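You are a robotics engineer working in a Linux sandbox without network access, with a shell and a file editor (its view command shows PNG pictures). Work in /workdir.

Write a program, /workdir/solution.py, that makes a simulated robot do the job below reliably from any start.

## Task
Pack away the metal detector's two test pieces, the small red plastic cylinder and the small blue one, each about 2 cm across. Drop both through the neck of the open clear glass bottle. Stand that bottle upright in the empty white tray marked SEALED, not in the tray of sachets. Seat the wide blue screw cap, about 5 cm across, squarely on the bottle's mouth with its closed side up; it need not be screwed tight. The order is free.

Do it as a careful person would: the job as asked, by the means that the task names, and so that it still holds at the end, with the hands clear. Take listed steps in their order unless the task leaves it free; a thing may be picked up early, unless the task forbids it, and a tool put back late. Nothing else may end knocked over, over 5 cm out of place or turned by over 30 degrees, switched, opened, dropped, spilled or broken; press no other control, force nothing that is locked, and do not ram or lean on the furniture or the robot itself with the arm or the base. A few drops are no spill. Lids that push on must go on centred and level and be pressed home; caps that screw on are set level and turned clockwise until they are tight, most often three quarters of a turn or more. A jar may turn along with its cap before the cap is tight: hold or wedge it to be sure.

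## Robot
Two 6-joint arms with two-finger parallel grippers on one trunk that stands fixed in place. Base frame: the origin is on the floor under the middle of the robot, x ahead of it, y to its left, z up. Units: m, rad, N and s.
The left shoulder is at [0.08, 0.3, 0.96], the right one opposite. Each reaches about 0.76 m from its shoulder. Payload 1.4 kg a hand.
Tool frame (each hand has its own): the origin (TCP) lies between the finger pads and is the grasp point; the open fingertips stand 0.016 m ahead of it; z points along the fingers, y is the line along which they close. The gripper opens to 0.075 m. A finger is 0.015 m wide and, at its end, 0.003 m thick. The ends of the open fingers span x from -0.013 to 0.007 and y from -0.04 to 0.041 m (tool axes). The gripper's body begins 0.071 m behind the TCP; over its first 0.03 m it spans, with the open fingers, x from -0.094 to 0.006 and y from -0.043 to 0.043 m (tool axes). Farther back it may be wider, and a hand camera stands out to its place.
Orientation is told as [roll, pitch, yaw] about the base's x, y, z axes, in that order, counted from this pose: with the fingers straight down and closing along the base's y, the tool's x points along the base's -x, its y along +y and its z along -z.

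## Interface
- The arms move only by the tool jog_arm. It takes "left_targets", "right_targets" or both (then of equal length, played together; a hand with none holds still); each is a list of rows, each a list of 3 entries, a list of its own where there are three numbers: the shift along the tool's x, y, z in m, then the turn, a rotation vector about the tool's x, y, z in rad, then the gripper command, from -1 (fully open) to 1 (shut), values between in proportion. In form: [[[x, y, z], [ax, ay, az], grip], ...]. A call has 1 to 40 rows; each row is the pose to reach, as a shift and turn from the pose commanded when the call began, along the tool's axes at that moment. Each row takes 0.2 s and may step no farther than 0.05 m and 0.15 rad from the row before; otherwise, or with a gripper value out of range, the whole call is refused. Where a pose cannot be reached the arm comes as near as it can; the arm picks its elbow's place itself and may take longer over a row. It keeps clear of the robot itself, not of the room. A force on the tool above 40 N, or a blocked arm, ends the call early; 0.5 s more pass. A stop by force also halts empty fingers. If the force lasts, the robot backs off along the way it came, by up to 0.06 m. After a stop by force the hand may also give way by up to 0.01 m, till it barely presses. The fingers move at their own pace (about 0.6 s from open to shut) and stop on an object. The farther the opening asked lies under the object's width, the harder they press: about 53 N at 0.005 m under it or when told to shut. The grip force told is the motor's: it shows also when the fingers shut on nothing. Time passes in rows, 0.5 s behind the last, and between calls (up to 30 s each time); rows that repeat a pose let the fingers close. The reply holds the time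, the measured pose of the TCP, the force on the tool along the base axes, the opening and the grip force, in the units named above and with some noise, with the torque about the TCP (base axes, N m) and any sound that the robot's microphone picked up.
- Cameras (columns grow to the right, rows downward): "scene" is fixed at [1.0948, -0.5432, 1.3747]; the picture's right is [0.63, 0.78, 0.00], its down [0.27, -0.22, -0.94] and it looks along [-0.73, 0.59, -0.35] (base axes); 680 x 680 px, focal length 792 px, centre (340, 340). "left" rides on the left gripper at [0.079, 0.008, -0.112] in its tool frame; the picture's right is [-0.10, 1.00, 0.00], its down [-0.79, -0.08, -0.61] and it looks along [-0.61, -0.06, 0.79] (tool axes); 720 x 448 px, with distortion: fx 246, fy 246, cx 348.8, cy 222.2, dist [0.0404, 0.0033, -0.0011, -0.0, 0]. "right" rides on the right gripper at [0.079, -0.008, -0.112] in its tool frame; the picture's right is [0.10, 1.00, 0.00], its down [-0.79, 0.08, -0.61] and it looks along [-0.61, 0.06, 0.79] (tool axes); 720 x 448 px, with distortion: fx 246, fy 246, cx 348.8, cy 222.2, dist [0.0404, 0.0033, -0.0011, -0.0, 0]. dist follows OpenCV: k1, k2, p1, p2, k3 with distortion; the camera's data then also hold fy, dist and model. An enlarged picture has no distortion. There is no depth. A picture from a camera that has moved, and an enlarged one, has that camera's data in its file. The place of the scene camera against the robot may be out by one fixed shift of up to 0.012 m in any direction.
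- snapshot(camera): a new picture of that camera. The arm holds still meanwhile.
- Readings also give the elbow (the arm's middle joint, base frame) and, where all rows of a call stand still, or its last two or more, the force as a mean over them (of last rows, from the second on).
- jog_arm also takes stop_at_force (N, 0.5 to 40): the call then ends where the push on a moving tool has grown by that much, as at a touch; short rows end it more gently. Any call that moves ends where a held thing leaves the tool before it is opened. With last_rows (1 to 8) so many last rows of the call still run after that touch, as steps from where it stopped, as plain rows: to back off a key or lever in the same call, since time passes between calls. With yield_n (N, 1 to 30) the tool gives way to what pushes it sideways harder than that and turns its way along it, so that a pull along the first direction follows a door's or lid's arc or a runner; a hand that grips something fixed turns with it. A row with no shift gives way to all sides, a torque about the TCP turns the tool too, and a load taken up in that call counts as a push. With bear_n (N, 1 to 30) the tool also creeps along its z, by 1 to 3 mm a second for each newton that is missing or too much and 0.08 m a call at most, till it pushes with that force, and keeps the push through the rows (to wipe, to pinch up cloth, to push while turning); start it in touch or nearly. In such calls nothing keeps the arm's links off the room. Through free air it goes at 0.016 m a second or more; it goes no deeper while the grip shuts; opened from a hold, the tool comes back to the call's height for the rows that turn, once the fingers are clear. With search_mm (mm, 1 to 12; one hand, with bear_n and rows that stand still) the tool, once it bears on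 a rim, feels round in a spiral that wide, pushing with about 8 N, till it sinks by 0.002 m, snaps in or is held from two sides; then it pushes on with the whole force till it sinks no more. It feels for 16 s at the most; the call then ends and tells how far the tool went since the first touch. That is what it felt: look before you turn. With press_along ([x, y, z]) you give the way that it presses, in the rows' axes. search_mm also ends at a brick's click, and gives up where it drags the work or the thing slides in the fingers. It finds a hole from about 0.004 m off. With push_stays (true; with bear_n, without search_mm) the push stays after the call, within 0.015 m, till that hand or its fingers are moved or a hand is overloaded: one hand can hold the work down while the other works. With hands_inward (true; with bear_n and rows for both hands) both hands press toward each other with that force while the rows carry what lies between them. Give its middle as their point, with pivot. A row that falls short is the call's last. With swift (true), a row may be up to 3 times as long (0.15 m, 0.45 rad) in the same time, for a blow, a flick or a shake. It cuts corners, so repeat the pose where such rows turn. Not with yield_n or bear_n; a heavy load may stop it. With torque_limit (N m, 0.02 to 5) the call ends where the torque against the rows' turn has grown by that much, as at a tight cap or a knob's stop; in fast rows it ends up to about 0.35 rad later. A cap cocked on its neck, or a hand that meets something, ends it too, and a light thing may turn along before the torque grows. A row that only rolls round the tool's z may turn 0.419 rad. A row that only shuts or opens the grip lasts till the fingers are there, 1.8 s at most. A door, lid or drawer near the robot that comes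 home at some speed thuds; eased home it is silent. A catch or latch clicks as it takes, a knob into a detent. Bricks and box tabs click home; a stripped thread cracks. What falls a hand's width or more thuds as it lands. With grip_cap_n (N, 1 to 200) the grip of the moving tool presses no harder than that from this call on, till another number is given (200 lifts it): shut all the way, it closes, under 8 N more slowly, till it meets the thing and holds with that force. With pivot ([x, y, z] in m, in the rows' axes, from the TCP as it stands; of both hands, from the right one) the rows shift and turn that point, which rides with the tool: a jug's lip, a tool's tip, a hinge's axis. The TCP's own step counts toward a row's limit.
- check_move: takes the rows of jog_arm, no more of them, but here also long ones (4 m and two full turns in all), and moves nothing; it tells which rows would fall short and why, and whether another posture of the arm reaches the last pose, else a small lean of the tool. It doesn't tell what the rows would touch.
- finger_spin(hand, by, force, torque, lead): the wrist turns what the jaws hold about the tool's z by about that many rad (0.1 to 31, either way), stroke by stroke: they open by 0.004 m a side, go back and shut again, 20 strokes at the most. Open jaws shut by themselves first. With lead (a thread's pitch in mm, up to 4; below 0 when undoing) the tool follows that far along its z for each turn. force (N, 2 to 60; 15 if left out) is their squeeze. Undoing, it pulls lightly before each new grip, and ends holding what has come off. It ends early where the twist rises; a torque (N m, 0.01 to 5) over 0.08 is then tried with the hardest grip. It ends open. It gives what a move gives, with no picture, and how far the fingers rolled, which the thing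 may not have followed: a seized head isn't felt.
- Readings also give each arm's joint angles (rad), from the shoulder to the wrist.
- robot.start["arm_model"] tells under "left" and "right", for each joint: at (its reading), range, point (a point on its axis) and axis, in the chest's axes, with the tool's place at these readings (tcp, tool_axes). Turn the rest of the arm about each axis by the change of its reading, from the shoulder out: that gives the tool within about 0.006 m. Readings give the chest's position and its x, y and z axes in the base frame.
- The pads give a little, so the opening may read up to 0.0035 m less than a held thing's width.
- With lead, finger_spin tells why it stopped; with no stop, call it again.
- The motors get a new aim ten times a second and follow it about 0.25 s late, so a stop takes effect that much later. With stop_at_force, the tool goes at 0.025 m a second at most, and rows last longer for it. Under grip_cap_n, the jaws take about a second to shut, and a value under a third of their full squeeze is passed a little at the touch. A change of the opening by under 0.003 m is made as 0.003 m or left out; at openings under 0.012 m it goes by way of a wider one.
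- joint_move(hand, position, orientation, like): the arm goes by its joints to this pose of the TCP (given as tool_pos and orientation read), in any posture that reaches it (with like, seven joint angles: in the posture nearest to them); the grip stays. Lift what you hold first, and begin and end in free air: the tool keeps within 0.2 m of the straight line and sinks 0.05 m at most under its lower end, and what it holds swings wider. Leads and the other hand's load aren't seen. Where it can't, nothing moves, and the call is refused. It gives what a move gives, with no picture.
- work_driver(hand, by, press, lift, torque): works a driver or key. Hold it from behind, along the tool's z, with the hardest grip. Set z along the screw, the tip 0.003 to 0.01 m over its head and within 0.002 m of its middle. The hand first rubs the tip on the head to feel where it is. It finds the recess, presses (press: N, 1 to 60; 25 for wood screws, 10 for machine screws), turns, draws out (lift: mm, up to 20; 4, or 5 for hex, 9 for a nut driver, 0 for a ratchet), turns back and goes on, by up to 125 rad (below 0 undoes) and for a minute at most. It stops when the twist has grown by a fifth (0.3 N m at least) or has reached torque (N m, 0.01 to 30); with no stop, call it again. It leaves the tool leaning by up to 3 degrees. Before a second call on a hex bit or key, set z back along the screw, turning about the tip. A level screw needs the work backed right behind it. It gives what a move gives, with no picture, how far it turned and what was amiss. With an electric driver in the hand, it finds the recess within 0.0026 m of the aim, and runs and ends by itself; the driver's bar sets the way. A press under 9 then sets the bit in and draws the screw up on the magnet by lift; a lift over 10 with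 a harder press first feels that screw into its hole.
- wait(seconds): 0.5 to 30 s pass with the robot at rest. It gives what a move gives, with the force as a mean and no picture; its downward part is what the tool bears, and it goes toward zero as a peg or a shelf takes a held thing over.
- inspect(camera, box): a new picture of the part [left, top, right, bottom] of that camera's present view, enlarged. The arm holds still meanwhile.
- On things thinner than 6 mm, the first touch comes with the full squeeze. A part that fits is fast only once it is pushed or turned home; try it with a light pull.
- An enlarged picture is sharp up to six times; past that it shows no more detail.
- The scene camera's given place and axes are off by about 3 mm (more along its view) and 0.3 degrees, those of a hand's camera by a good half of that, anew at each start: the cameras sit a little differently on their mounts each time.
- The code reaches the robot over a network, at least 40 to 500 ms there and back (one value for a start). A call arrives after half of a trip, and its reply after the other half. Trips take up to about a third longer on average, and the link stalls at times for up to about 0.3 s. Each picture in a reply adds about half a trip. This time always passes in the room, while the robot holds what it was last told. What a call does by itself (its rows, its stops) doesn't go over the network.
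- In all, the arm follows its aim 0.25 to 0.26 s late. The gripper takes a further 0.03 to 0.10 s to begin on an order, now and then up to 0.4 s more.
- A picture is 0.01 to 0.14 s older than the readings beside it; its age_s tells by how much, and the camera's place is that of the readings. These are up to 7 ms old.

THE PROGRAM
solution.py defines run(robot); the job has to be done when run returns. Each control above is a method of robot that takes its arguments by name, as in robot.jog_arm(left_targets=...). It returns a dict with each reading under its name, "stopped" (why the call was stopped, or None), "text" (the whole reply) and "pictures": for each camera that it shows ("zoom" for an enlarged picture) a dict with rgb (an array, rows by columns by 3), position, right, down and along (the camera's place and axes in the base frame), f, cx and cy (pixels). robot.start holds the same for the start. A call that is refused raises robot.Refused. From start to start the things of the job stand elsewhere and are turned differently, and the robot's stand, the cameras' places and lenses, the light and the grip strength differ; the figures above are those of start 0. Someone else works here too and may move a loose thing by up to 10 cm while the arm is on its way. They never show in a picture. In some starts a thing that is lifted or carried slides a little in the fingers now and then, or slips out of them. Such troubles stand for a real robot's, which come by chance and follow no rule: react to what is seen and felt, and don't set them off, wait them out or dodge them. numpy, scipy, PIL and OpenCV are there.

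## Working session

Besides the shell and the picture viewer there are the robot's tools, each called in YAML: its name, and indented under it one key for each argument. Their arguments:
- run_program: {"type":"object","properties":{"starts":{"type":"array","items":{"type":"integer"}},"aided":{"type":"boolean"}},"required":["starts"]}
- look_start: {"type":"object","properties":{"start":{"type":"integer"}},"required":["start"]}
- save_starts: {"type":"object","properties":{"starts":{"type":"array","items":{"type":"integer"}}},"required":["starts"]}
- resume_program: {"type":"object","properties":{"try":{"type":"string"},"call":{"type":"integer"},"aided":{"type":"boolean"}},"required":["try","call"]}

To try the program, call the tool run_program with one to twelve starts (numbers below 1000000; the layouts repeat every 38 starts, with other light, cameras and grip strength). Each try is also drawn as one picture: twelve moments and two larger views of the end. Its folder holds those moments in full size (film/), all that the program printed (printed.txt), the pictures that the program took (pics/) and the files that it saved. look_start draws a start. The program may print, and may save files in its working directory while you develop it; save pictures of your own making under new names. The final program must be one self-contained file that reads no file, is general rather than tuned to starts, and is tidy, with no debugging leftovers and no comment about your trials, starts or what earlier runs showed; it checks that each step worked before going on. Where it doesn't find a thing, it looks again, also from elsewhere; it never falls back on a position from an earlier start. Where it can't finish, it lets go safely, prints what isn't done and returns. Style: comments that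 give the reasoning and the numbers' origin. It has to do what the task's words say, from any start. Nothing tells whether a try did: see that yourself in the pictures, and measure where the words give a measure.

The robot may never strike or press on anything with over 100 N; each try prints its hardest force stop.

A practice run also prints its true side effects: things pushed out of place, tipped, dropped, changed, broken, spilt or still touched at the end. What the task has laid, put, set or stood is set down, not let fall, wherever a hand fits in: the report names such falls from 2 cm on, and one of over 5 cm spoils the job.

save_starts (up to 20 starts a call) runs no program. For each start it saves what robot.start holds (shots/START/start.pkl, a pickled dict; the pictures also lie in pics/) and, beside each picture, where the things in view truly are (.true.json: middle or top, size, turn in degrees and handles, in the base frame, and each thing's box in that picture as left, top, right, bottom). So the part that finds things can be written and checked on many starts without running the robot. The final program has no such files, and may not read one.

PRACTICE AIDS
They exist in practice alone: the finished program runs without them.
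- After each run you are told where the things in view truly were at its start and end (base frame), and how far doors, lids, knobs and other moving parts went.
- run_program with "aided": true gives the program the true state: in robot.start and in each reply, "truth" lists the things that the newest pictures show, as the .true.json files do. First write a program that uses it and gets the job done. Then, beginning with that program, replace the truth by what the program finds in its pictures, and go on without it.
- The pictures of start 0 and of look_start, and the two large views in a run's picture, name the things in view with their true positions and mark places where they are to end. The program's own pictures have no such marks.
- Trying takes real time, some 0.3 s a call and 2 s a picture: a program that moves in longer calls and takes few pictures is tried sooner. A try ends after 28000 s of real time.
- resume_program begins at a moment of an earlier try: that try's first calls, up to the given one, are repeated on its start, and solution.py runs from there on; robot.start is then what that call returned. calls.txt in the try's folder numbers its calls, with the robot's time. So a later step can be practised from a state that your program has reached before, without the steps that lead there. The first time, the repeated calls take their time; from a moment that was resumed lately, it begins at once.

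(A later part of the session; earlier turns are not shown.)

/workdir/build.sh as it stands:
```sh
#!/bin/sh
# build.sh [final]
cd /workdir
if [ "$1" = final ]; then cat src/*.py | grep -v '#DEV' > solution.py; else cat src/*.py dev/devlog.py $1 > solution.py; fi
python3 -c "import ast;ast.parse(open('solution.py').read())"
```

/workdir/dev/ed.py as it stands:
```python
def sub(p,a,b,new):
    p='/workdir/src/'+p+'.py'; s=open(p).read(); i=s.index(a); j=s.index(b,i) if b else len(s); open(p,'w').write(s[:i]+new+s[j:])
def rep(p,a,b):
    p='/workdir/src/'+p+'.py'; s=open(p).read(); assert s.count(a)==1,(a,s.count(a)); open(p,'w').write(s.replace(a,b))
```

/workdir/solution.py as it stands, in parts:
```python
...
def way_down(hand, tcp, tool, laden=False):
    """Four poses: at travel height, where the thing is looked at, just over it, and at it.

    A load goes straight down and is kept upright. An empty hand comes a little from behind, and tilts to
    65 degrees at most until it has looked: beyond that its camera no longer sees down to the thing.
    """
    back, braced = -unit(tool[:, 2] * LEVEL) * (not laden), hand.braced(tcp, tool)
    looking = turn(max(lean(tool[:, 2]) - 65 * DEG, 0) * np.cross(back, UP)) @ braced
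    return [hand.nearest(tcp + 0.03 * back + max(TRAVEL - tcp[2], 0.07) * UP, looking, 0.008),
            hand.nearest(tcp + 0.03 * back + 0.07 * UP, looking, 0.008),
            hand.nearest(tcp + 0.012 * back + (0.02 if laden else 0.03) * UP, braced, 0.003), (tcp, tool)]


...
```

run_program:
  starts: [28,31,172]
  aided: true

```text
start 28: the program ran to its end; ended at 143 s after 120 calls; force stops 0; side effects: lab bottle/cap lies loose on lab bottle, it isn't pressed or screwed on; picture: runs/045_start28/film.png
truly, at the start (base frame, m): test piece middle [0.61, -0.161, 0.891], turned 131.0 degrees; lab bottle middle [0.623, -0.062, 0.948], turned 100.0 degrees; test piece middle [0.551, -0.076, 0.891], turned -9.0 degrees; tray middle [0.632, -0.32, 0.9], turned 86.0 degrees; cap middle [0.58, 0.033, 0.893], turned 90.0 degrees; powder sachet middle [0.579, 0.296, 0.888], turned 89.0 degrees; powder sachet middle [0.577, 0.367, 0.888], turned 88.0 degrees; powder sachet middle [0.577, 0.367, 0.896], turned 87.0 degrees; powder sachet middle [0.577, 0.434, 0.888], turned 93.0 degrees; powder sachet middle [0.577, 0.434, 0.896], turned 90.0 degrees; tray middle [0.62, 0.4, 0.895], turned -90.0 degrees; powder sachet middle [0.664, 0.296, 0.896], turned 92.0 degrees; powder sachet middle [0.576, 0.503, 0.888], turned 91.0 degrees; powder sachet middle [0.665, 0.365, 0.888], turned 89.0 degrees; powder sachet middle [0.665, 0.365, 0.896], turned 90.0 degrees; desiccant canister middle [0.629, -0.481, 0.894], turned 80.0 degrees
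truly, at the end (base frame, m): test piece middle [0.61, -0.161, 0.891], turned 131.0 degrees; lab bottle middle [0.603, -0.318, 0.952], turned 74.0 degrees; test piece middle [0.551, -0.076, 0.891], turned -9.0 degrees; tray middle [0.632, -0.32, 0.9], turned 86.0 degrees; cap middle [0.58, 0.033, 0.893], turned 90.0 degrees
truly, parts that move: metal detector reject flap turns from 0 (shut) to 50 (open) degrees: -0 at the start, -0 to -0 on the way, -0 at the end; metal detector main switch turns from 0 (shut) to 90 (open) degrees: 0 at the start, 0 to 0 on the way, 0 at the end; metal detector reset button slides from 0 (shut) to 3 (open) mm: -0 at the start, -0 to -0 on the way, -0 at the end
Giving up: test.
Not done: the red piece is not in the bottle; the blue piece is not in the bottle; the cap is not seated.

start 31: the program ran to its end; ended at 133 s after 137 calls; force stops 0; side effects: lab bottle/cap lies loose on lab bottle, it isn't pressed or screwed on; picture: runs/045_start31/film.png
truly, at the start (base frame, m): test piece middle [0.568, -0.133, 0.891], turned 159.0 degrees; lab bottle middle [0.741, -0.056, 0.948], turned 144.0 degrees; test piece middle [0.549, -0.04, 0.891], turned -166.0 degrees; tray middle [0.66, -0.278, 0.9], turned -85.0 degrees; cap middle [0.58, 0.043, 0.893], turned 90.0 degrees; powder sachet middle [0.579, 0.296, 0.888], turned 89.0 degrees; powder sachet middle [0.577, 0.367, 0.888], turned 88.0 degrees; powder sachet middle [0.577, 0.367, 0.896], turned 87.0 degrees; powder sachet middle [0.577, 0.434, 0.888], turned 93.0 degrees; powder sachet middle [0.577, 0.434, 0.896], turned 90.0 degrees; tray middle [0.62, 0.4, 0.895], turned -90.0 degrees; powder sachet middle [0.664, 0.296, 0.896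], turned 92.0 degrees; powder sachet middle [0.576, 0.503, 0.888], turned 91.0 degrees; powder sachet middle [0.665, 0.365, 0.888], turned 89.0 degrees; powder sachet middle [0.665, 0.365, 0.896], turned 90.0 degrees; desiccant canister middle [0.629, -0.481, 0.894], turned 80.0 degrees
truly, at the end (base frame, m): test piece middle [0.568, -0.133, 0.891], turned 159.0 degrees; lab bottle middle [0.631, -0.28, 0.952], turned 126.0 degrees; test piece middle [0.549, -0.04, 0.891], turned -166.0 degrees; tray middle [0.66, -0.278, 0.9], turned -85.0 degrees; cap middle [0.58, 0.043, 0.893], turned 90.0 degrees
truly, parts that move: metal detector reject flap turns from 0 (shut) to 50 (open) degrees: -0 at the start, -0 to -0 on the way, -0 at the end; metal detector main switch turns from 0 (shut) to 90 (open) degrees: 0 at the start, 0 to 0 on the way, 0 at the end; metal detector reset button slides from 0 (shut) to 3 (open) mm: -0 at the start, -0 to -0 on the way, -0 at the end
Giving up: test.
Not done: the red piece is not in the bottle; the blue piece is not in the bottle; the cap is not seated.

start 172: the program ran to its end; ended at 91 s after 119 calls; force stops 0; side effects: lab bottle/cap lies loose on lab bottle, it isn't pressed or screwed on; picture: runs/045_start172/film.png
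truly, at the start (base frame, m): test piece middle [0.587, -0.033, 0.891], turned -99.0 degrees; lab bottle middle [0.765, 0.035, 0.948], turned 19.0 degrees; test piece middle [0.526, 0.057, 0.891], turned -171.0 degrees; tray middle [0.61, -0.199, 0.9], turned 156.0 degrees; cap middle [0.58, 0.149, 0.893], turned 90.0 degrees; powder sachet middle [0.579, 0.296, 0.888], turned 89.0 degrees; powder sachet middle [0.577, 0.367, 0.888], turned 88.0 degrees; powder sachet middle [0.577, 0.367, 0.896], turned 87.0 degrees; powder sachet middle [0.577, 0.434, 0.888], turned 93.0 degrees; powder sachet middle [0.577, 0.434, 0.896], turned 90.0 degrees; tray middle [0.62, 0.4, 0.895], turned -90.0 degrees; powder sachet middle [0.664, 0.296, 0.896], turned 92.0 degrees; powder sachet middle [0.576, 0.503, 0.888], turned 91.0 degrees; powder sachet middle [0.665, 0.365, 0.888], turned 89.0 degrees; powder sachet middle [0.665, 0.365, 0.896], turned 90.0 degrees; desiccant canister middle [0.629, -0.481, 0.894], turned 80.0 degrees
truly, at the end (base frame, m): test piece middle [0.587, -0.033, 0.891], turned -99.0 degrees; lab bottle middle [0.57, -0.18, 0.952], turned -3.0 degrees; test piece middle [0.526, 0.057, 0.891], turned -171.0 degrees; tray middle [0.61, -0.199, 0.9], turned 157.0 degrees; cap middle [0.58, 0.149, 0.893], turned 90.0 degrees
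truly, parts that move: metal detector reject flap turns from 0 (shut) to 50 (open) degrees: -0 at the start, -0 to -0 on the way, -0 at the end; metal detector main switch turns from 0 (shut) to 90 (open) degrees: 0 at the start, 0 to 0 on the way, 0 at the end; tag printer print key slides from 0 (shut) to 3 (open) mm: -0 at the start, -0 to -0 on the way, -0 at the end; metal detector reset button slides from 0 (shut) to 3 (open) mm: -0 at the start, -0 to -0 on the way, -0 at the end
Giving up: test.
Not done: the red piece is not in the bottle; the blue piece is not in the bottle; the cap is not seated.
```

```bash
cd /workdir && for s in 31 28 172; do echo == $s; grep -E 'ROW' runs/045_start$s/notes.txt | sed -E 's/.*tilt ([0-9]+) foot (-?[0-9]+) out (-?[0-9]+).*/\1°\/\2\/\3/' | tr '\n' ' '; echo; grep ROW runs/045_start$s/notes.txt | sed -E 's/.*\(/(/' | uniq -c; done
```

```text
== 31
0°/0/112 0°/0/112 1°/7/111 1°/23/112 2°/8/79 2°/25/62 1°/76/63 2°/62/46 2°/68/13 1°/71/-22 1°/74/-56 1°/59/-72 1°/44/-72 2°/23/-64 2°/23/-64 1°/28/-54 4°/20/-48 3°/20/-48 3°/24/-51 3°/19/-49 2°/18/-49 2°/15/-49 2°/13/-49 2°/7/-49 2°/4/-50 1°/4/-51 1°/4/-53 1°/4/-54 1°/4/-55 
     29 (0.660 -0.278) -85.000
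== 28
0°/0/153 0°/0/153 2°/0/149 0°/26/150 1°/22/140 0°/48/124 2°/96/125 2°/68/107 1°/78/68 1°/78/33 1°/79/-1 1°/79/-41 1°/80/-54 1°/49/-50 1°/31/-49 1°/33/-49 1°/45/-47 1°/42/-46 2°/36/-46 2°/29/-46 2°/23/-46 2°/15/-45 2°/10/-45 2°/5/-45 1°/4/-48 0°/4/-52 0°/4/-54 0°/4/-56 
     28 (0.632 -0.320) 86.000
== 172
1°/0/193 1°/0/193 1°/0/193 1°/15/193 2°/-1/181 2°/5/139 2°/4/103 2°/6/65 2°/35/65 2°/56/65 2°/62/28 2°/57/-11 2°/59/-46 2°/60/-62 2°/44/-59 2°/35/-59 1°/28/-59 4°/15/-54 3°/16/-54 3°/20/-55 2°/19/-55 2°/14/-55 2°/9/-55 2°/5/-55 2°/3/-56 1°/4/-58 1°/4/-58 1°/4/-59 1°/4/-60 
     24 (0.610 -0.199) 156.000
      5 (0.610 -0.199) 157.000
```

```bash
cd /workdir && python3 - <<'E'
exec(open('dev/ed.py').read())
rep('e_plan','(0.02 if laden else 0.03)','(0.025 if laden else 0.03)')
E
./build.sh final && awk 'length>120' solution.py; grep -n -E 'note\(|DEV|truth|open\(|pickle' solution.py; mkdir -p dev/src_v5 && cp src/*.py dev/src_v5/; md5sum solution.py
```

```text
5ee10814cd61760fefff8cff26264d3f  solution.py
```

run_program:
  starts: [406,407,408,409,410,411,412,413,414,415,416,417]

```text
start 406: the program ran to its end; ended at 315 s after 196 calls; force stops 0; side effects: none; picture: runs/046_start406/film.png
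truly, at the start (base frame, m): test piece middle [0.608, 0.014, 0.891], turned 26.0 degrees; lab bottle middle [0.638, 0.163, 0.948], turned -130.0 degrees; test piece middle [0.495, 0.022, 0.891], turned -140.0 degrees; tray middle [0.57, -0.215, 0.9], turned -170.0 degrees; cap middle [0.53, 0.2, 0.893], turned 90.0 degrees; powder sachet middle [0.529, 0.296, 0.888], turned 89.0 degrees; powder sachet middle [0.527, 0.367, 0.888], turned 88.0 degrees; powder sachet middle [0.527, 0.367, 0.896], turned 87.0 degrees; powder sachet middle [0.527, 0.434, 0.896], turned 90.0 degrees; tray middle [0.57, 0.4, 0.895], turned -90.0 degrees; powder sachet middle [0.614, 0.296, 0.896], turned 92.0 degrees; powder sachet middle [0.615, 0.365, 0.896], turned 90.0 degrees; powder sachet middle [0.526, 0.503, 0.888], turned 91.0 degrees; powder sachet middle [0.614, 0.434, 0.888], turned 89.0 degrees; powder sachet middle [0.614, 0.434, 0.896], turned 89.0 degrees; desiccant canister middle [0.579, -0.481, 0.894], turned 80.0 degrees
truly, at the end (base frame, m): lab bottle middle [0.551, -0.209, 0.952], turned -162.0 degrees; tray middle [0.57, -0.215, 0.9], turned -170.0 degrees; cap middle [0.551, -0.209, 1.017], turned 44.0 degrees
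truly, parts that move: metal detector main switch turns from 0 (shut) to 90 (open) degrees: 0 at the start, 0 to 0 on the way, 0 at the end; metal detector reject flap turns from 0 (shut) to 50 (open) degrees: -0 at the start, -0 to -0 on the way, -0 at the end
Done.

start 407: the program ran to its end; ended at 382 s after 245 calls; force stops 0; side effects: none; picture: runs/046_start407/film.png
truly, at the start (base frame, m): test piece middle [0.637, 0.079, 0.891], turned -135.0 degrees; lab bottle middle [0.74, 0.078, 0.948], turned -41.0 degrees; test piece middle [0.552, 0.196, 0.891], turned -79.0 degrees; tray middle [0.558, -0.063, 0.9], turned -90.0 degrees; cap middle [0.58, 0.262, 0.893], turned 90.0 degrees; powder sachet middle [0.579, 0.346, 0.888], turned 89.0 degrees; powder sachet middle [0.577, 0.417, 0.888], turned 88.0 degrees; powder sachet middle [0.577, 0.417, 0.896], turned 87.0 degrees; powder sachet middle [0.577, 0.484, 0.888], turned 93.0 degrees; powder sachet middle [0.577, 0.484, 0.896], turned 90.0 degrees; desiccant canister middle [0.629, -0.431, 0.894], turned 80.0 degrees; tray middle [0.62, 0.45, 0.895], turned -90.0 degrees; powder sachet middle [0.664, 0.346, 0.896], turned 92.0 degrees; desiccant canister middle [0.628, -0.472, 0.894], turned -72.0 degrees; powder sachet middle [0.665, 0.415, 0.888], turned 89.0 degrees; powder sachet middle [0.665, 0.415, 0.896], turned 90.0 degrees
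truly, at the end (base frame, m): lab bottle middle [0.556, -0.057, 0.952], turned -58.0 degrees; tray middle [0.558, -0.063, 0.9], turned -90.0 degrees; cap middle [0.556, -0.057, 1.017], turned -4.0 degrees
truly, parts that move: metal detector reject flap turns from 0 (shut) to 50 (open) degrees: -0 at the start, -0 to -0 on the way, -0 at the end; metal detector main switch turns from 0 (shut) to 90 (open) degrees: 0 at the start, 0 to 0 on the way, 0 at the end
Done.

start 408: the program ran to its end; ended at 356 s after 214 calls; force stops 0; side effects: none; picture: runs/046_start408/film.png
truly, at the start (base frame, m): test piece middle [0.61, -0.161, 0.891], turned 131.0 degrees; lab bottle middle [0.623, -0.062, 0.948], turned 100.0 degrees; test piece middle [0.551, -0.076, 0.891], turned -9.0 degrees; tray middle [0.632, -0.32, 0.9], turned 86.0 degrees; cap middle [0.58, 0.033, 0.893], turned 90.0 degrees; powder sachet middle [0.579, 0.296, 0.888], turned 89.0 degrees; powder sachet middle [0.577, 0.367, 0.888], turned 88.0 degrees; powder sachet middle [0.577, 0.367, 0.896], turned 87.0 degrees; tray middle [0.62, 0.4, 0.895], turned -90.0 degrees; powder sachet middle [0.576, 0.503, 0.888], turned 91.0 degrees; powder sachet middle [0.664, 0.296, 0.896], turned 92.0 degrees; desiccant canister middle [0.629, -0.481, 0.894], turned 80.0 degrees; powder sachet middle [0.664, 0.434, 0.896], turned 89.0 degrees; desiccant canister middle [0.628, -0.522, 0.894], turned -72.0 degrees; desiccant dish middle [0.65, -0.5, 0.891], turned 90.0 degrees; desiccant canister middle [0.671, -0.481, 0.894], turned 66.0 degrees
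truly, at the end (base frame, m): lab bottle middle [0.61, -0.315, 0.952], turned 75.0 degrees; tray middle [0.632, -0.32, 0.9], turned 86.0 degrees; cap middle [0.61, -0.315, 1.017], turned 56.0 degrees
truly, parts that move: metal detector reject flap turns from 0 (shut) to 50 (open) degrees: -0 at the start, -0 to -0 on the way, -0 at the end; metal detector main switch turns from 0 (shut) to 90 (open) degrees: 0 at the start, 0 to 0 on the way, 0 at the end; metal detector reset button slides from 0 (shut) to 3 (open) mm: -0 at the start, -0 to -0 on the way, -0 at the end; capsule counter count dial turns from 0 (shut) to 180 (open) degrees: 0 at the start, 0 to 0 on the way, 0 at the end
Done.

start 409: the program ran to its end; ended at 242 s after 208 calls; force stops 0; side effects: none; picture: runs/046_start409/film.png
truly, at the start (base frame, m): test piece middle [0.479, 0.033, 0.891], turned -179.0 degrees; lab bottle middle [0.627, 0.065, 0.948], turned -135.0 degrees; test piece middle [0.567, -0.065, 0.891], turned 50.0 degrees; tray middle [0.542, -0.243, 0.9], turned -126.0 degrees; cap middle [0.494, 0.15, 0.893], turned 90.0 degrees; powder sachet middle [0.529, 0.346, 0.888], turned 89.0 degrees; powder sachet middle [0.527, 0.417, 0.888], turned 88.0 degrees; powder sachet middle [0.527, 0.417, 0.896], turned 87.0 degrees; powder sachet middle [0.614, 0.346, 0.896], turned 92.0 degrees; powder sachet middle [0.527, 0.484, 0.888], turned 93.0 degrees; powder sachet middle [0.527, 0.484, 0.896], turned 90.0 degrees; tray middle [0.57, 0.45, 0.895], turned -90.0 degrees; powder sachet middle [0.615, 0.415, 0.888], turned 89.0 degrees; powder sachet middle [0.615, 0.415, 0.896], turned 90.0 degrees; powder sachet middle [0.526, 0.553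, 0.888], turned 91.0 degrees; powder sachet middle [0.614, 0.484, 0.888], turned 89.0 degrees
truly, at the end (base frame, m): lab bottle middle [0.539, -0.248, 0.952], turned -161.0 degrees; tray middle [0.542, -0.243, 0.9], turned -126.0 degrees; cap middle [0.539, -0.248, 1.017], turned 50.0 degrees
truly, parts that move: metal detector reject flap turns from 0 (shut) to 50 (open) degrees: -0 at the start, -0 to -0 on the way, -0 at the end
Done.

start 410: the program ran to its end; ended at 268 s after 234 calls; force stops 0; side effects: none; picture: runs/046_start410/film.png
truly, at the start (base frame, m): test piece middle [0.535, 0.028, 0.891], turned -66.0 degrees; lab bottle middle [0.673, 0.061, 0.948], turned -150.0 degrees; test piece middle [0.524, 0.152, 0.891], turned 93.0 degrees; tray middle [0.617, -0.156, 0.9], turned -102.0 degrees; cap middle [0.542, 0.2, 0.893], turned 90.0 degrees; powder sachet middle [0.579, 0.396, 0.888], turned 89.0 degrees; desiccant canister middle [0.629, -0.381, 0.894], turned 80.0 degrees; powder sachet middle [0.577, 0.467, 0.888], turned 88.0 degrees; powder sachet middle [0.577, 0.467, 0.896], turned 87.0 degrees; desiccant dish middle [0.65, -0.4, 0.891], turned 90.0 degrees; desiccant canister middle [0.671, -0.381, 0.894], turned 66.0 degrees; powder sachet middle [0.664, 0.396, 0.896], turned 92.0 degrees; powder sachet middle [0.577, 0.534, 0.888], turned 93.0 degrees; powder sachet middle [0.577, 0.534, 0.896], turned 90.0 degrees; tray middle [0.62, 0.5, 0.895], turned -90.0 degrees; powder sachet middle [0.665, 0.465, 0.888], turned 89.0 degrees
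truly, at the end (base frame, m): lab bottle middle [0.593, -0.152, 0.952], turned -165.0 degrees; tray middle [0.617, -0.156, 0.9], turned -103.0 degrees; cap middle [0.593, -0.152, 1.017], turned 54.0 degrees
truly, parts that move: metal detector reject flap turns from 0 (shut) to 50 (open) degrees: -0 at the start, -0 to -0 on the way, -0 at the end; metal detector main switch turns from 0 (shut) to 90 (open) degrees: 0 at the start, 0 to 0 on the way, 0 at the end; metal detector reset button slides from 0 (shut) to 3 (open) mm: -0 at the start, -0 to -0 on the way, -0 at the end
Done.

start 411: the program ran to its end; ended at 295 s after 220 calls; force stops 0; side effects: none; picture: runs/046_start411/film.png
truly, at the start (base frame, m): test piece middle [0.568, -0.133, 0.891], turned 159.0 degrees; lab bottle middle [0.741, -0.056, 0.948], turned 144.0 degrees; test piece middle [0.549, -0.04, 0.891], turned -166.0 degrees; tray middle [0.66, -0.278, 0.9], turned -85.0 degrees; cap middle [0.58, 0.043, 0.893], turned 90.0 degrees; powder sachet middle [0.579, 0.296, 0.888], turned 89.0 degrees; powder sachet middle [0.577, 0.367, 0.888], turned 88.0 degrees; powder sachet middle [0.577, 0.367, 0.896], turned 87.0 degrees; powder sachet middle [0.577, 0.434, 0.888], turned 93.0 degrees; powder sachet middle [0.577, 0.434, 0.896], turned 90.0 degrees; tray middle [0.62, 0.4, 0.895], turned -90.0 degrees; powder sachet middle [0.664, 0.296, 0.896], turned 92.0 degrees; powder sachet middle [0.576, 0.503, 0.888], turned 91.0 degrees; powder sachet middle [0.665, 0.365, 0.888], turned 89.0 degrees; powder sachet middle [0.665, 0.365, 0.896], turned 90.0 degrees; desiccant canister middle [0.629, -0.481, 0.894], turned 80.0 degrees
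truly, at the end (base frame, m): lab bottle middle [0.631, -0.282, 0.952], turned 126.0 degrees; tray middle [0.66, -0.278, 0.9], turned -85.0 degrees; cap middle [0.631, -0.282, 1.017], turned 58.0 degrees
truly, parts that move: metal detector reject flap turns from 0 (shut) to 50 (open) degrees: -0 at the start, -0 to -0 on the way, -0 at the end; metal detector main switch turns from 0 (shut) to 90 (open) degrees: 0 at the start, 0 to 0 on the way, 0 at the end; metal detector reset button slides from 0 (shut) to 3 (open) mm: -0 at the start, -0 to -0 on the way, -0 at the end
Done.

start 412: the program ran to its end; ended at 285 s after 199 calls; force stops 0; side effects: none; picture: runs/046_start412/film.png
truly, at the start (base frame, m): test piece middle [0.604, -0.114, 0.891], turned 73.0 degrees; lab bottle middle [0.619, 0.106, 0.948], turned -23.0 degrees; test piece middle [0.478, 0.084, 0.891], turned 178.0 degrees; tray middle [0.544, -0.265, 0.9], turned 88.0 degrees; cap middle [0.53, 0.142, 0.893], turned 90.0 degrees; powder sachet middle [0.529, 0.296, 0.888], turned 89.0 degrees; powder sachet middle [0.527, 0.367, 0.888], turned 88.0 degrees; powder sachet middle [0.527, 0.367, 0.896], turned 87.0 degrees; powder sachet middle [0.527, 0.434, 0.888], turned 93.0 degrees; powder sachet middle [0.527, 0.434, 0.896], turned 90.0 degrees; tray middle [0.57, 0.4, 0.895], turned -90.0 degrees; powder sachet middle [0.614, 0.296, 0.896], turned 92.0 degrees; powder sachet middle [0.615, 0.365, 0.888], turned 89.0 degrees; powder sachet middle [0.615, 0.365, 0.896], turned 90.0 degrees; powder sachet middle [0.526, 0.503, 0.888], turned 91.0 degrees; powder sachet middle [0.614, 0.434, 0.888], turned 89.0 degrees
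truly, at the end (base frame, m): lab bottle middle [0.537, -0.257, 0.952], turned -54.0 degrees; tray middle [0.544, -0.265, 0.9], turned 88.0 degrees; cap middle [0.537, -0.257, 1.017], turned 52.0 degrees
truly, parts that move: metal detector reject flap turns from 0 (shut) to 50 (open) degrees: -0 at the start, -0 to -0 on the way, -0 at the end; metal detector main switch turns from 0 (shut) to 90 (open) degrees: 0 at the start, 0 to 0 on the way, 0 at the end; metal detector reset button slides from 0 (shut) to 3 (open) mm: -0 at the start, -0 to -0 on the way, -0 at the end
Done.

start 413: the program ran to its end; ended at 329 s after 242 calls; force stops 0; side effects: none; picture: runs/046_start413/film.png
truly, at the start (base frame, m): test piece middle [0.579, -0.021, 0.891], turned 130.0 degrees; lab bottle middle [0.681, -0.011, 0.948], turned -75.0 degrees; test piece middle [0.591, 0.04, 0.891], turned -114.0 degrees; tray middle [0.648, -0.207, 0.9], turned 46.0 degrees; cap middle [0.601, 0.15, 0.893], turned 90.0 degrees; powder sachet middle [0.627, 0.417, 0.896], turned 87.0 degrees; powder sachet middle [0.627, 0.484, 0.888], turned 93.0 degrees; powder sachet middle [0.627, 0.484, 0.896], turned 90.0 degrees; desiccant canister middle [0.679, -0.431, 0.894], turned 80.0 degrees; tray middle [0.67, 0.45, 0.895], turned -90.0 degrees; desiccant canister middle [0.678, -0.472, 0.894], turned -72.0 degrees; powder sachet middle [0.715, 0.415, 0.888], turned 89.0 degrees; powder sachet middle [0.715, 0.415, 0.896], turned 90.0 degrees; desiccant dish middle [0.7, -0.45, 0.891], turned 90.0 degrees; powder sachet middle [0.626, 0.553, 0.888], turned 91.0 degrees; desiccant canister middle [0.721, -0.431, 0.894], turned 66.0 degrees
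truly, at the end (base frame, m): lab bottle middle [0.611, -0.239, 0.952], turned -94.0 degrees; tray middle [0.648, -0.207, 0.9], turned 46.0 degrees; cap middle [0.611, -0.239, 1.017], turned 50.0 degrees
truly, parts that move: metal detector reject flap turns from 0 (shut) to 50 (open) degrees: -0 at the start, -0 to -0 on the way, -0 at the end; metal detector main switch turns from 0 (shut) to 90 (open) degrees: 0 at the start, 0 to 0 on the way, 0 at the end
Done.

start 414: the program ran to its end; ended at 261 s after 198 calls; force stops 0; side effects: none; picture: runs/046_start414/film.png
truly, at the start (base frame, m): test piece middle [0.56, -0.054, 0.891], turned -165.0 degrees; lab bottle middle [0.638, 0.07, 0.948], turned -5.0 degrees; test piece middle [0.53, 0.03, 0.891], turned -64.0 degrees; tray middle [0.591, -0.198, 0.9], turned -11.0 degrees; cap middle [0.539, 0.15, 0.893], turned 90.0 degrees; powder sachet middle [0.577, 0.417, 0.896], turned 87.0 degrees; powder sachet middle [0.577, 0.484, 0.888], turned 93.0 degrees; powder sachet middle [0.577, 0.484, 0.896], turned 90.0 degrees; desiccant canister middle [0.629, -0.431, 0.894], turned 80.0 degrees; tray middle [0.62, 0.45, 0.895], turned -90.0 degrees; desiccant canister middle [0.628, -0.472, 0.894], turned -72.0 degrees; powder sachet middle [0.665, 0.415, 0.888], turned 89.0 degrees; powder sachet middle [0.665, 0.415, 0.896], turned 90.0 degrees; desiccant dish middle [0.65, -0.45, 0.891], turned 90.0 degrees; desiccant canister middle [0.671, -0.431, 0.894], turned 66.0 degrees; powder sachet middle [0.576, 0.553, 0.888], turned 91.0 degrees
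truly, at the end (base frame, m): lab bottle middle [0.588, -0.195, 0.952], turned -27.0 degrees; tray middle [0.591, -0.198, 0.9], turned -11.0 degrees; cap middle [0.588, -0.195, 1.017], turned 58.0 degrees
truly, parts that move: metal detector reject flap turns from 0 (shut) to 50 (open) degrees: -0 at the start, -0 to -0 on the way, -0 at the end
Done.

start 415: the program ran to its end; ended at 249 s after 227 calls; force stops 0; side effects: none; picture: runs/046_start415/film.png
truly, at the start (base frame, m): test piece middle [0.564, -0.162, 0.891], turned 155.0 degrees; lab bottle middle [0.745, -0.101, 0.948], turned -9.0 degrees; test piece middle [0.525, -0.07, 0.891], turned 146.0 degrees; tray middle [0.585, -0.319, 0.9], turned -85.0 degrees; cap middle [0.58, 0.014, 0.893], turned 90.0 degrees; powder sachet middle [0.579, 0.296, 0.888], turned 89.0 degrees; powder sachet middle [0.577, 0.367, 0.888], turned 88.0 degrees; powder sachet middle [0.577, 0.367, 0.896], turned 87.0 degrees; powder sachet middle [0.577, 0.434, 0.888], turned 93.0 degrees; powder sachet middle [0.577, 0.434, 0.896], turned 90.0 degrees; tray middle [0.62, 0.4, 0.895], turned -90.0 degrees; powder sachet middle [0.664, 0.296, 0.896], turned 92.0 degrees; powder sachet middle [0.576, 0.503, 0.888], turned 91.0 degrees; powder sachet middle [0.665, 0.365, 0.888], turned 89.0 degrees; powder sachet middle [0.665, 0.365, 0.896], turned 90.0 degrees; desiccant canister middle [0.629, -0.481, 0.894], turned 80.0 degrees
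truly, at the end (base frame, m): lab bottle middle [0.582, -0.326, 0.952], turned -27.0 degrees; tray middle [0.585, -0.319, 0.9], turned -85.0 degrees; cap middle [0.582, -0.326, 1.017], turned 53.0 degrees
truly, parts that move: metal detector main switch turns from 0 (shut) to 90 (open) degrees: 0 at the start, 0 to 0 on the way, 0 at the end; metal detector reject flap turns from 0 (shut) to 50 (open) degrees: -0 at the start, -0 to -0 on the way, -0 at the end; metal detector reset button slides from 0 (shut) to 3 (open) mm: -0 at the start, -0 to -0 on the way, -0 at the end
Done.

start 416: the program ran to its end; ended at 317 s after 217 calls; force stops 0; side effects: none; picture: runs/046_start416/film.png
truly, at the start (base frame, m): test piece middle [0.529, -0.082, 0.891], turned -86.0 degrees; lab bottle middle [0.661, 0.057, 0.948], turned 128.0 degrees; test piece middle [0.585, -0.002, 0.891], turned -68.0 degrees; tray middle [0.573, -0.271, 0.9], turned 17.0 degrees; cap middle [0.53, 0.118, 0.893], turned 90.0 degrees; powder sachet middle [0.529, 0.346, 0.888], turned 89.0 degrees; powder sachet middle [0.527, 0.417, 0.888], turned 88.0 degrees; powder sachet middle [0.527, 0.417, 0.896], turned 87.0 degrees; desiccant canister middle [0.579, -0.431, 0.894], turned 80.0 degrees; powder sachet middle [0.614, 0.346, 0.896], turned 92.0 degrees; powder sachet middle [0.527, 0.484, 0.888], turned 93.0 degrees; powder sachet middle [0.527, 0.484, 0.896], turned 90.0 degrees; tray middle [0.57, 0.45, 0.895], turned -90.0 degrees; desiccant canister middle [0.578, -0.472, 0.894], turned -72.0 degrees; powder sachet middle [0.615, 0.415, 0.888], turned 89.0 degrees; powder sachet middle [0.615, 0.415, 0.896], turned 90.0 degrees
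truly, at the end (base frame, m): lab bottle middle [0.569, -0.27, 0.952], turned 101.0 degrees; tray middle [0.573, -0.271, 0.9], turned 17.0 degrees; cap middle [0.569, -0.27, 1.017], turned 51.0 degrees
truly, parts that move: metal detector reject flap turns from 0 (shut) to 50 (open) degrees: -0 at the start, -0 to -0 on the way, -0 at the end; metal detector main switch turns from 0 (shut) to 90 (open) degrees: 0 at the start, 0 to 0 on the way, 0 at the end; metal detector reset button slides from 0 (shut) to 3 (open) mm: -0 at the start, -0 to -0 on the way, -0 at the end; capsule counter count dial turns from 0 (shut) to 180 (open) degrees: 0 at the start, 0 to 0 on the way, 0 at the end
Done.

start 417: the program ran to its end; ended at 271 s after 230 calls; force stops 0; side effects: none; picture: runs/046_start417/film.png
truly, at the start (base frame, m): test piece middle [0.501, 0.04, 0.891], turned -66.0 degrees; lab bottle middle [0.636, 0.103, 0.948], turned -32.0 degrees; test piece middle [0.52, 0.181, 0.891], turned 30.0 degrees; tray middle [0.543, -0.155, 0.9], turned 178.0 degrees; cap middle [0.58, 0.2, 0.893], turned 90.0 degrees; desiccant canister middle [0.579, -0.381, 0.894], turned 80.0 degrees; powder sachet middle [0.527, 0.467, 0.896], turned 87.0 degrees; desiccant canister middle [0.578, -0.422, 0.894], turned -72.0 degrees; desiccant dish middle [0.6, -0.4, 0.891], turned 90.0 degrees; desiccant canister middle [0.621, -0.381, 0.894], turned 66.0 degrees; desiccant canister middle [0.621, -0.421, 0.894], turned -154.0 degrees; tray middle [0.57, 0.5, 0.895], turned -90.0 degrees; powder sachet middle [0.527, 0.534, 0.888], turned 93.0 degrees; powder sachet middle [0.527, 0.534, 0.896], turned 90.0 degrees; powder sachet middle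 [0.615, 0.465, 0.888], turned 89.0 degrees; powder sachet middle [0.615, 0.465, 0.896], turned 90.0 degrees
truly, at the end (base frame, m): lab bottle middle [0.546, -0.154, 0.952], turned -57.0 degrees; tray middle [0.543, -0.155, 0.9], turned 178.0 degrees; cap middle [0.546, -0.154, 1.017], turned 51.0 degrees
truly, parts that move: metal detector reject flap turns from 0 (shut) to 50 (open) degrees: -0 at the start, -0 to -0 on the way, -0 at the end; metal detector main switch turns from 0 (shut) to 90 (open) degrees: 0 at the start, 0 to 0 on the way, 0 at the end; metal detector reset button slides from 0 (shut) to 3 (open) mm: -0 at the start, -0 to -0 on the way, -0 at the end; tag printer print key slides from 0 (shut) to 3 (open) mm: -0 at the start, -0 to -0 on the way, -0 at the end
Done.
```

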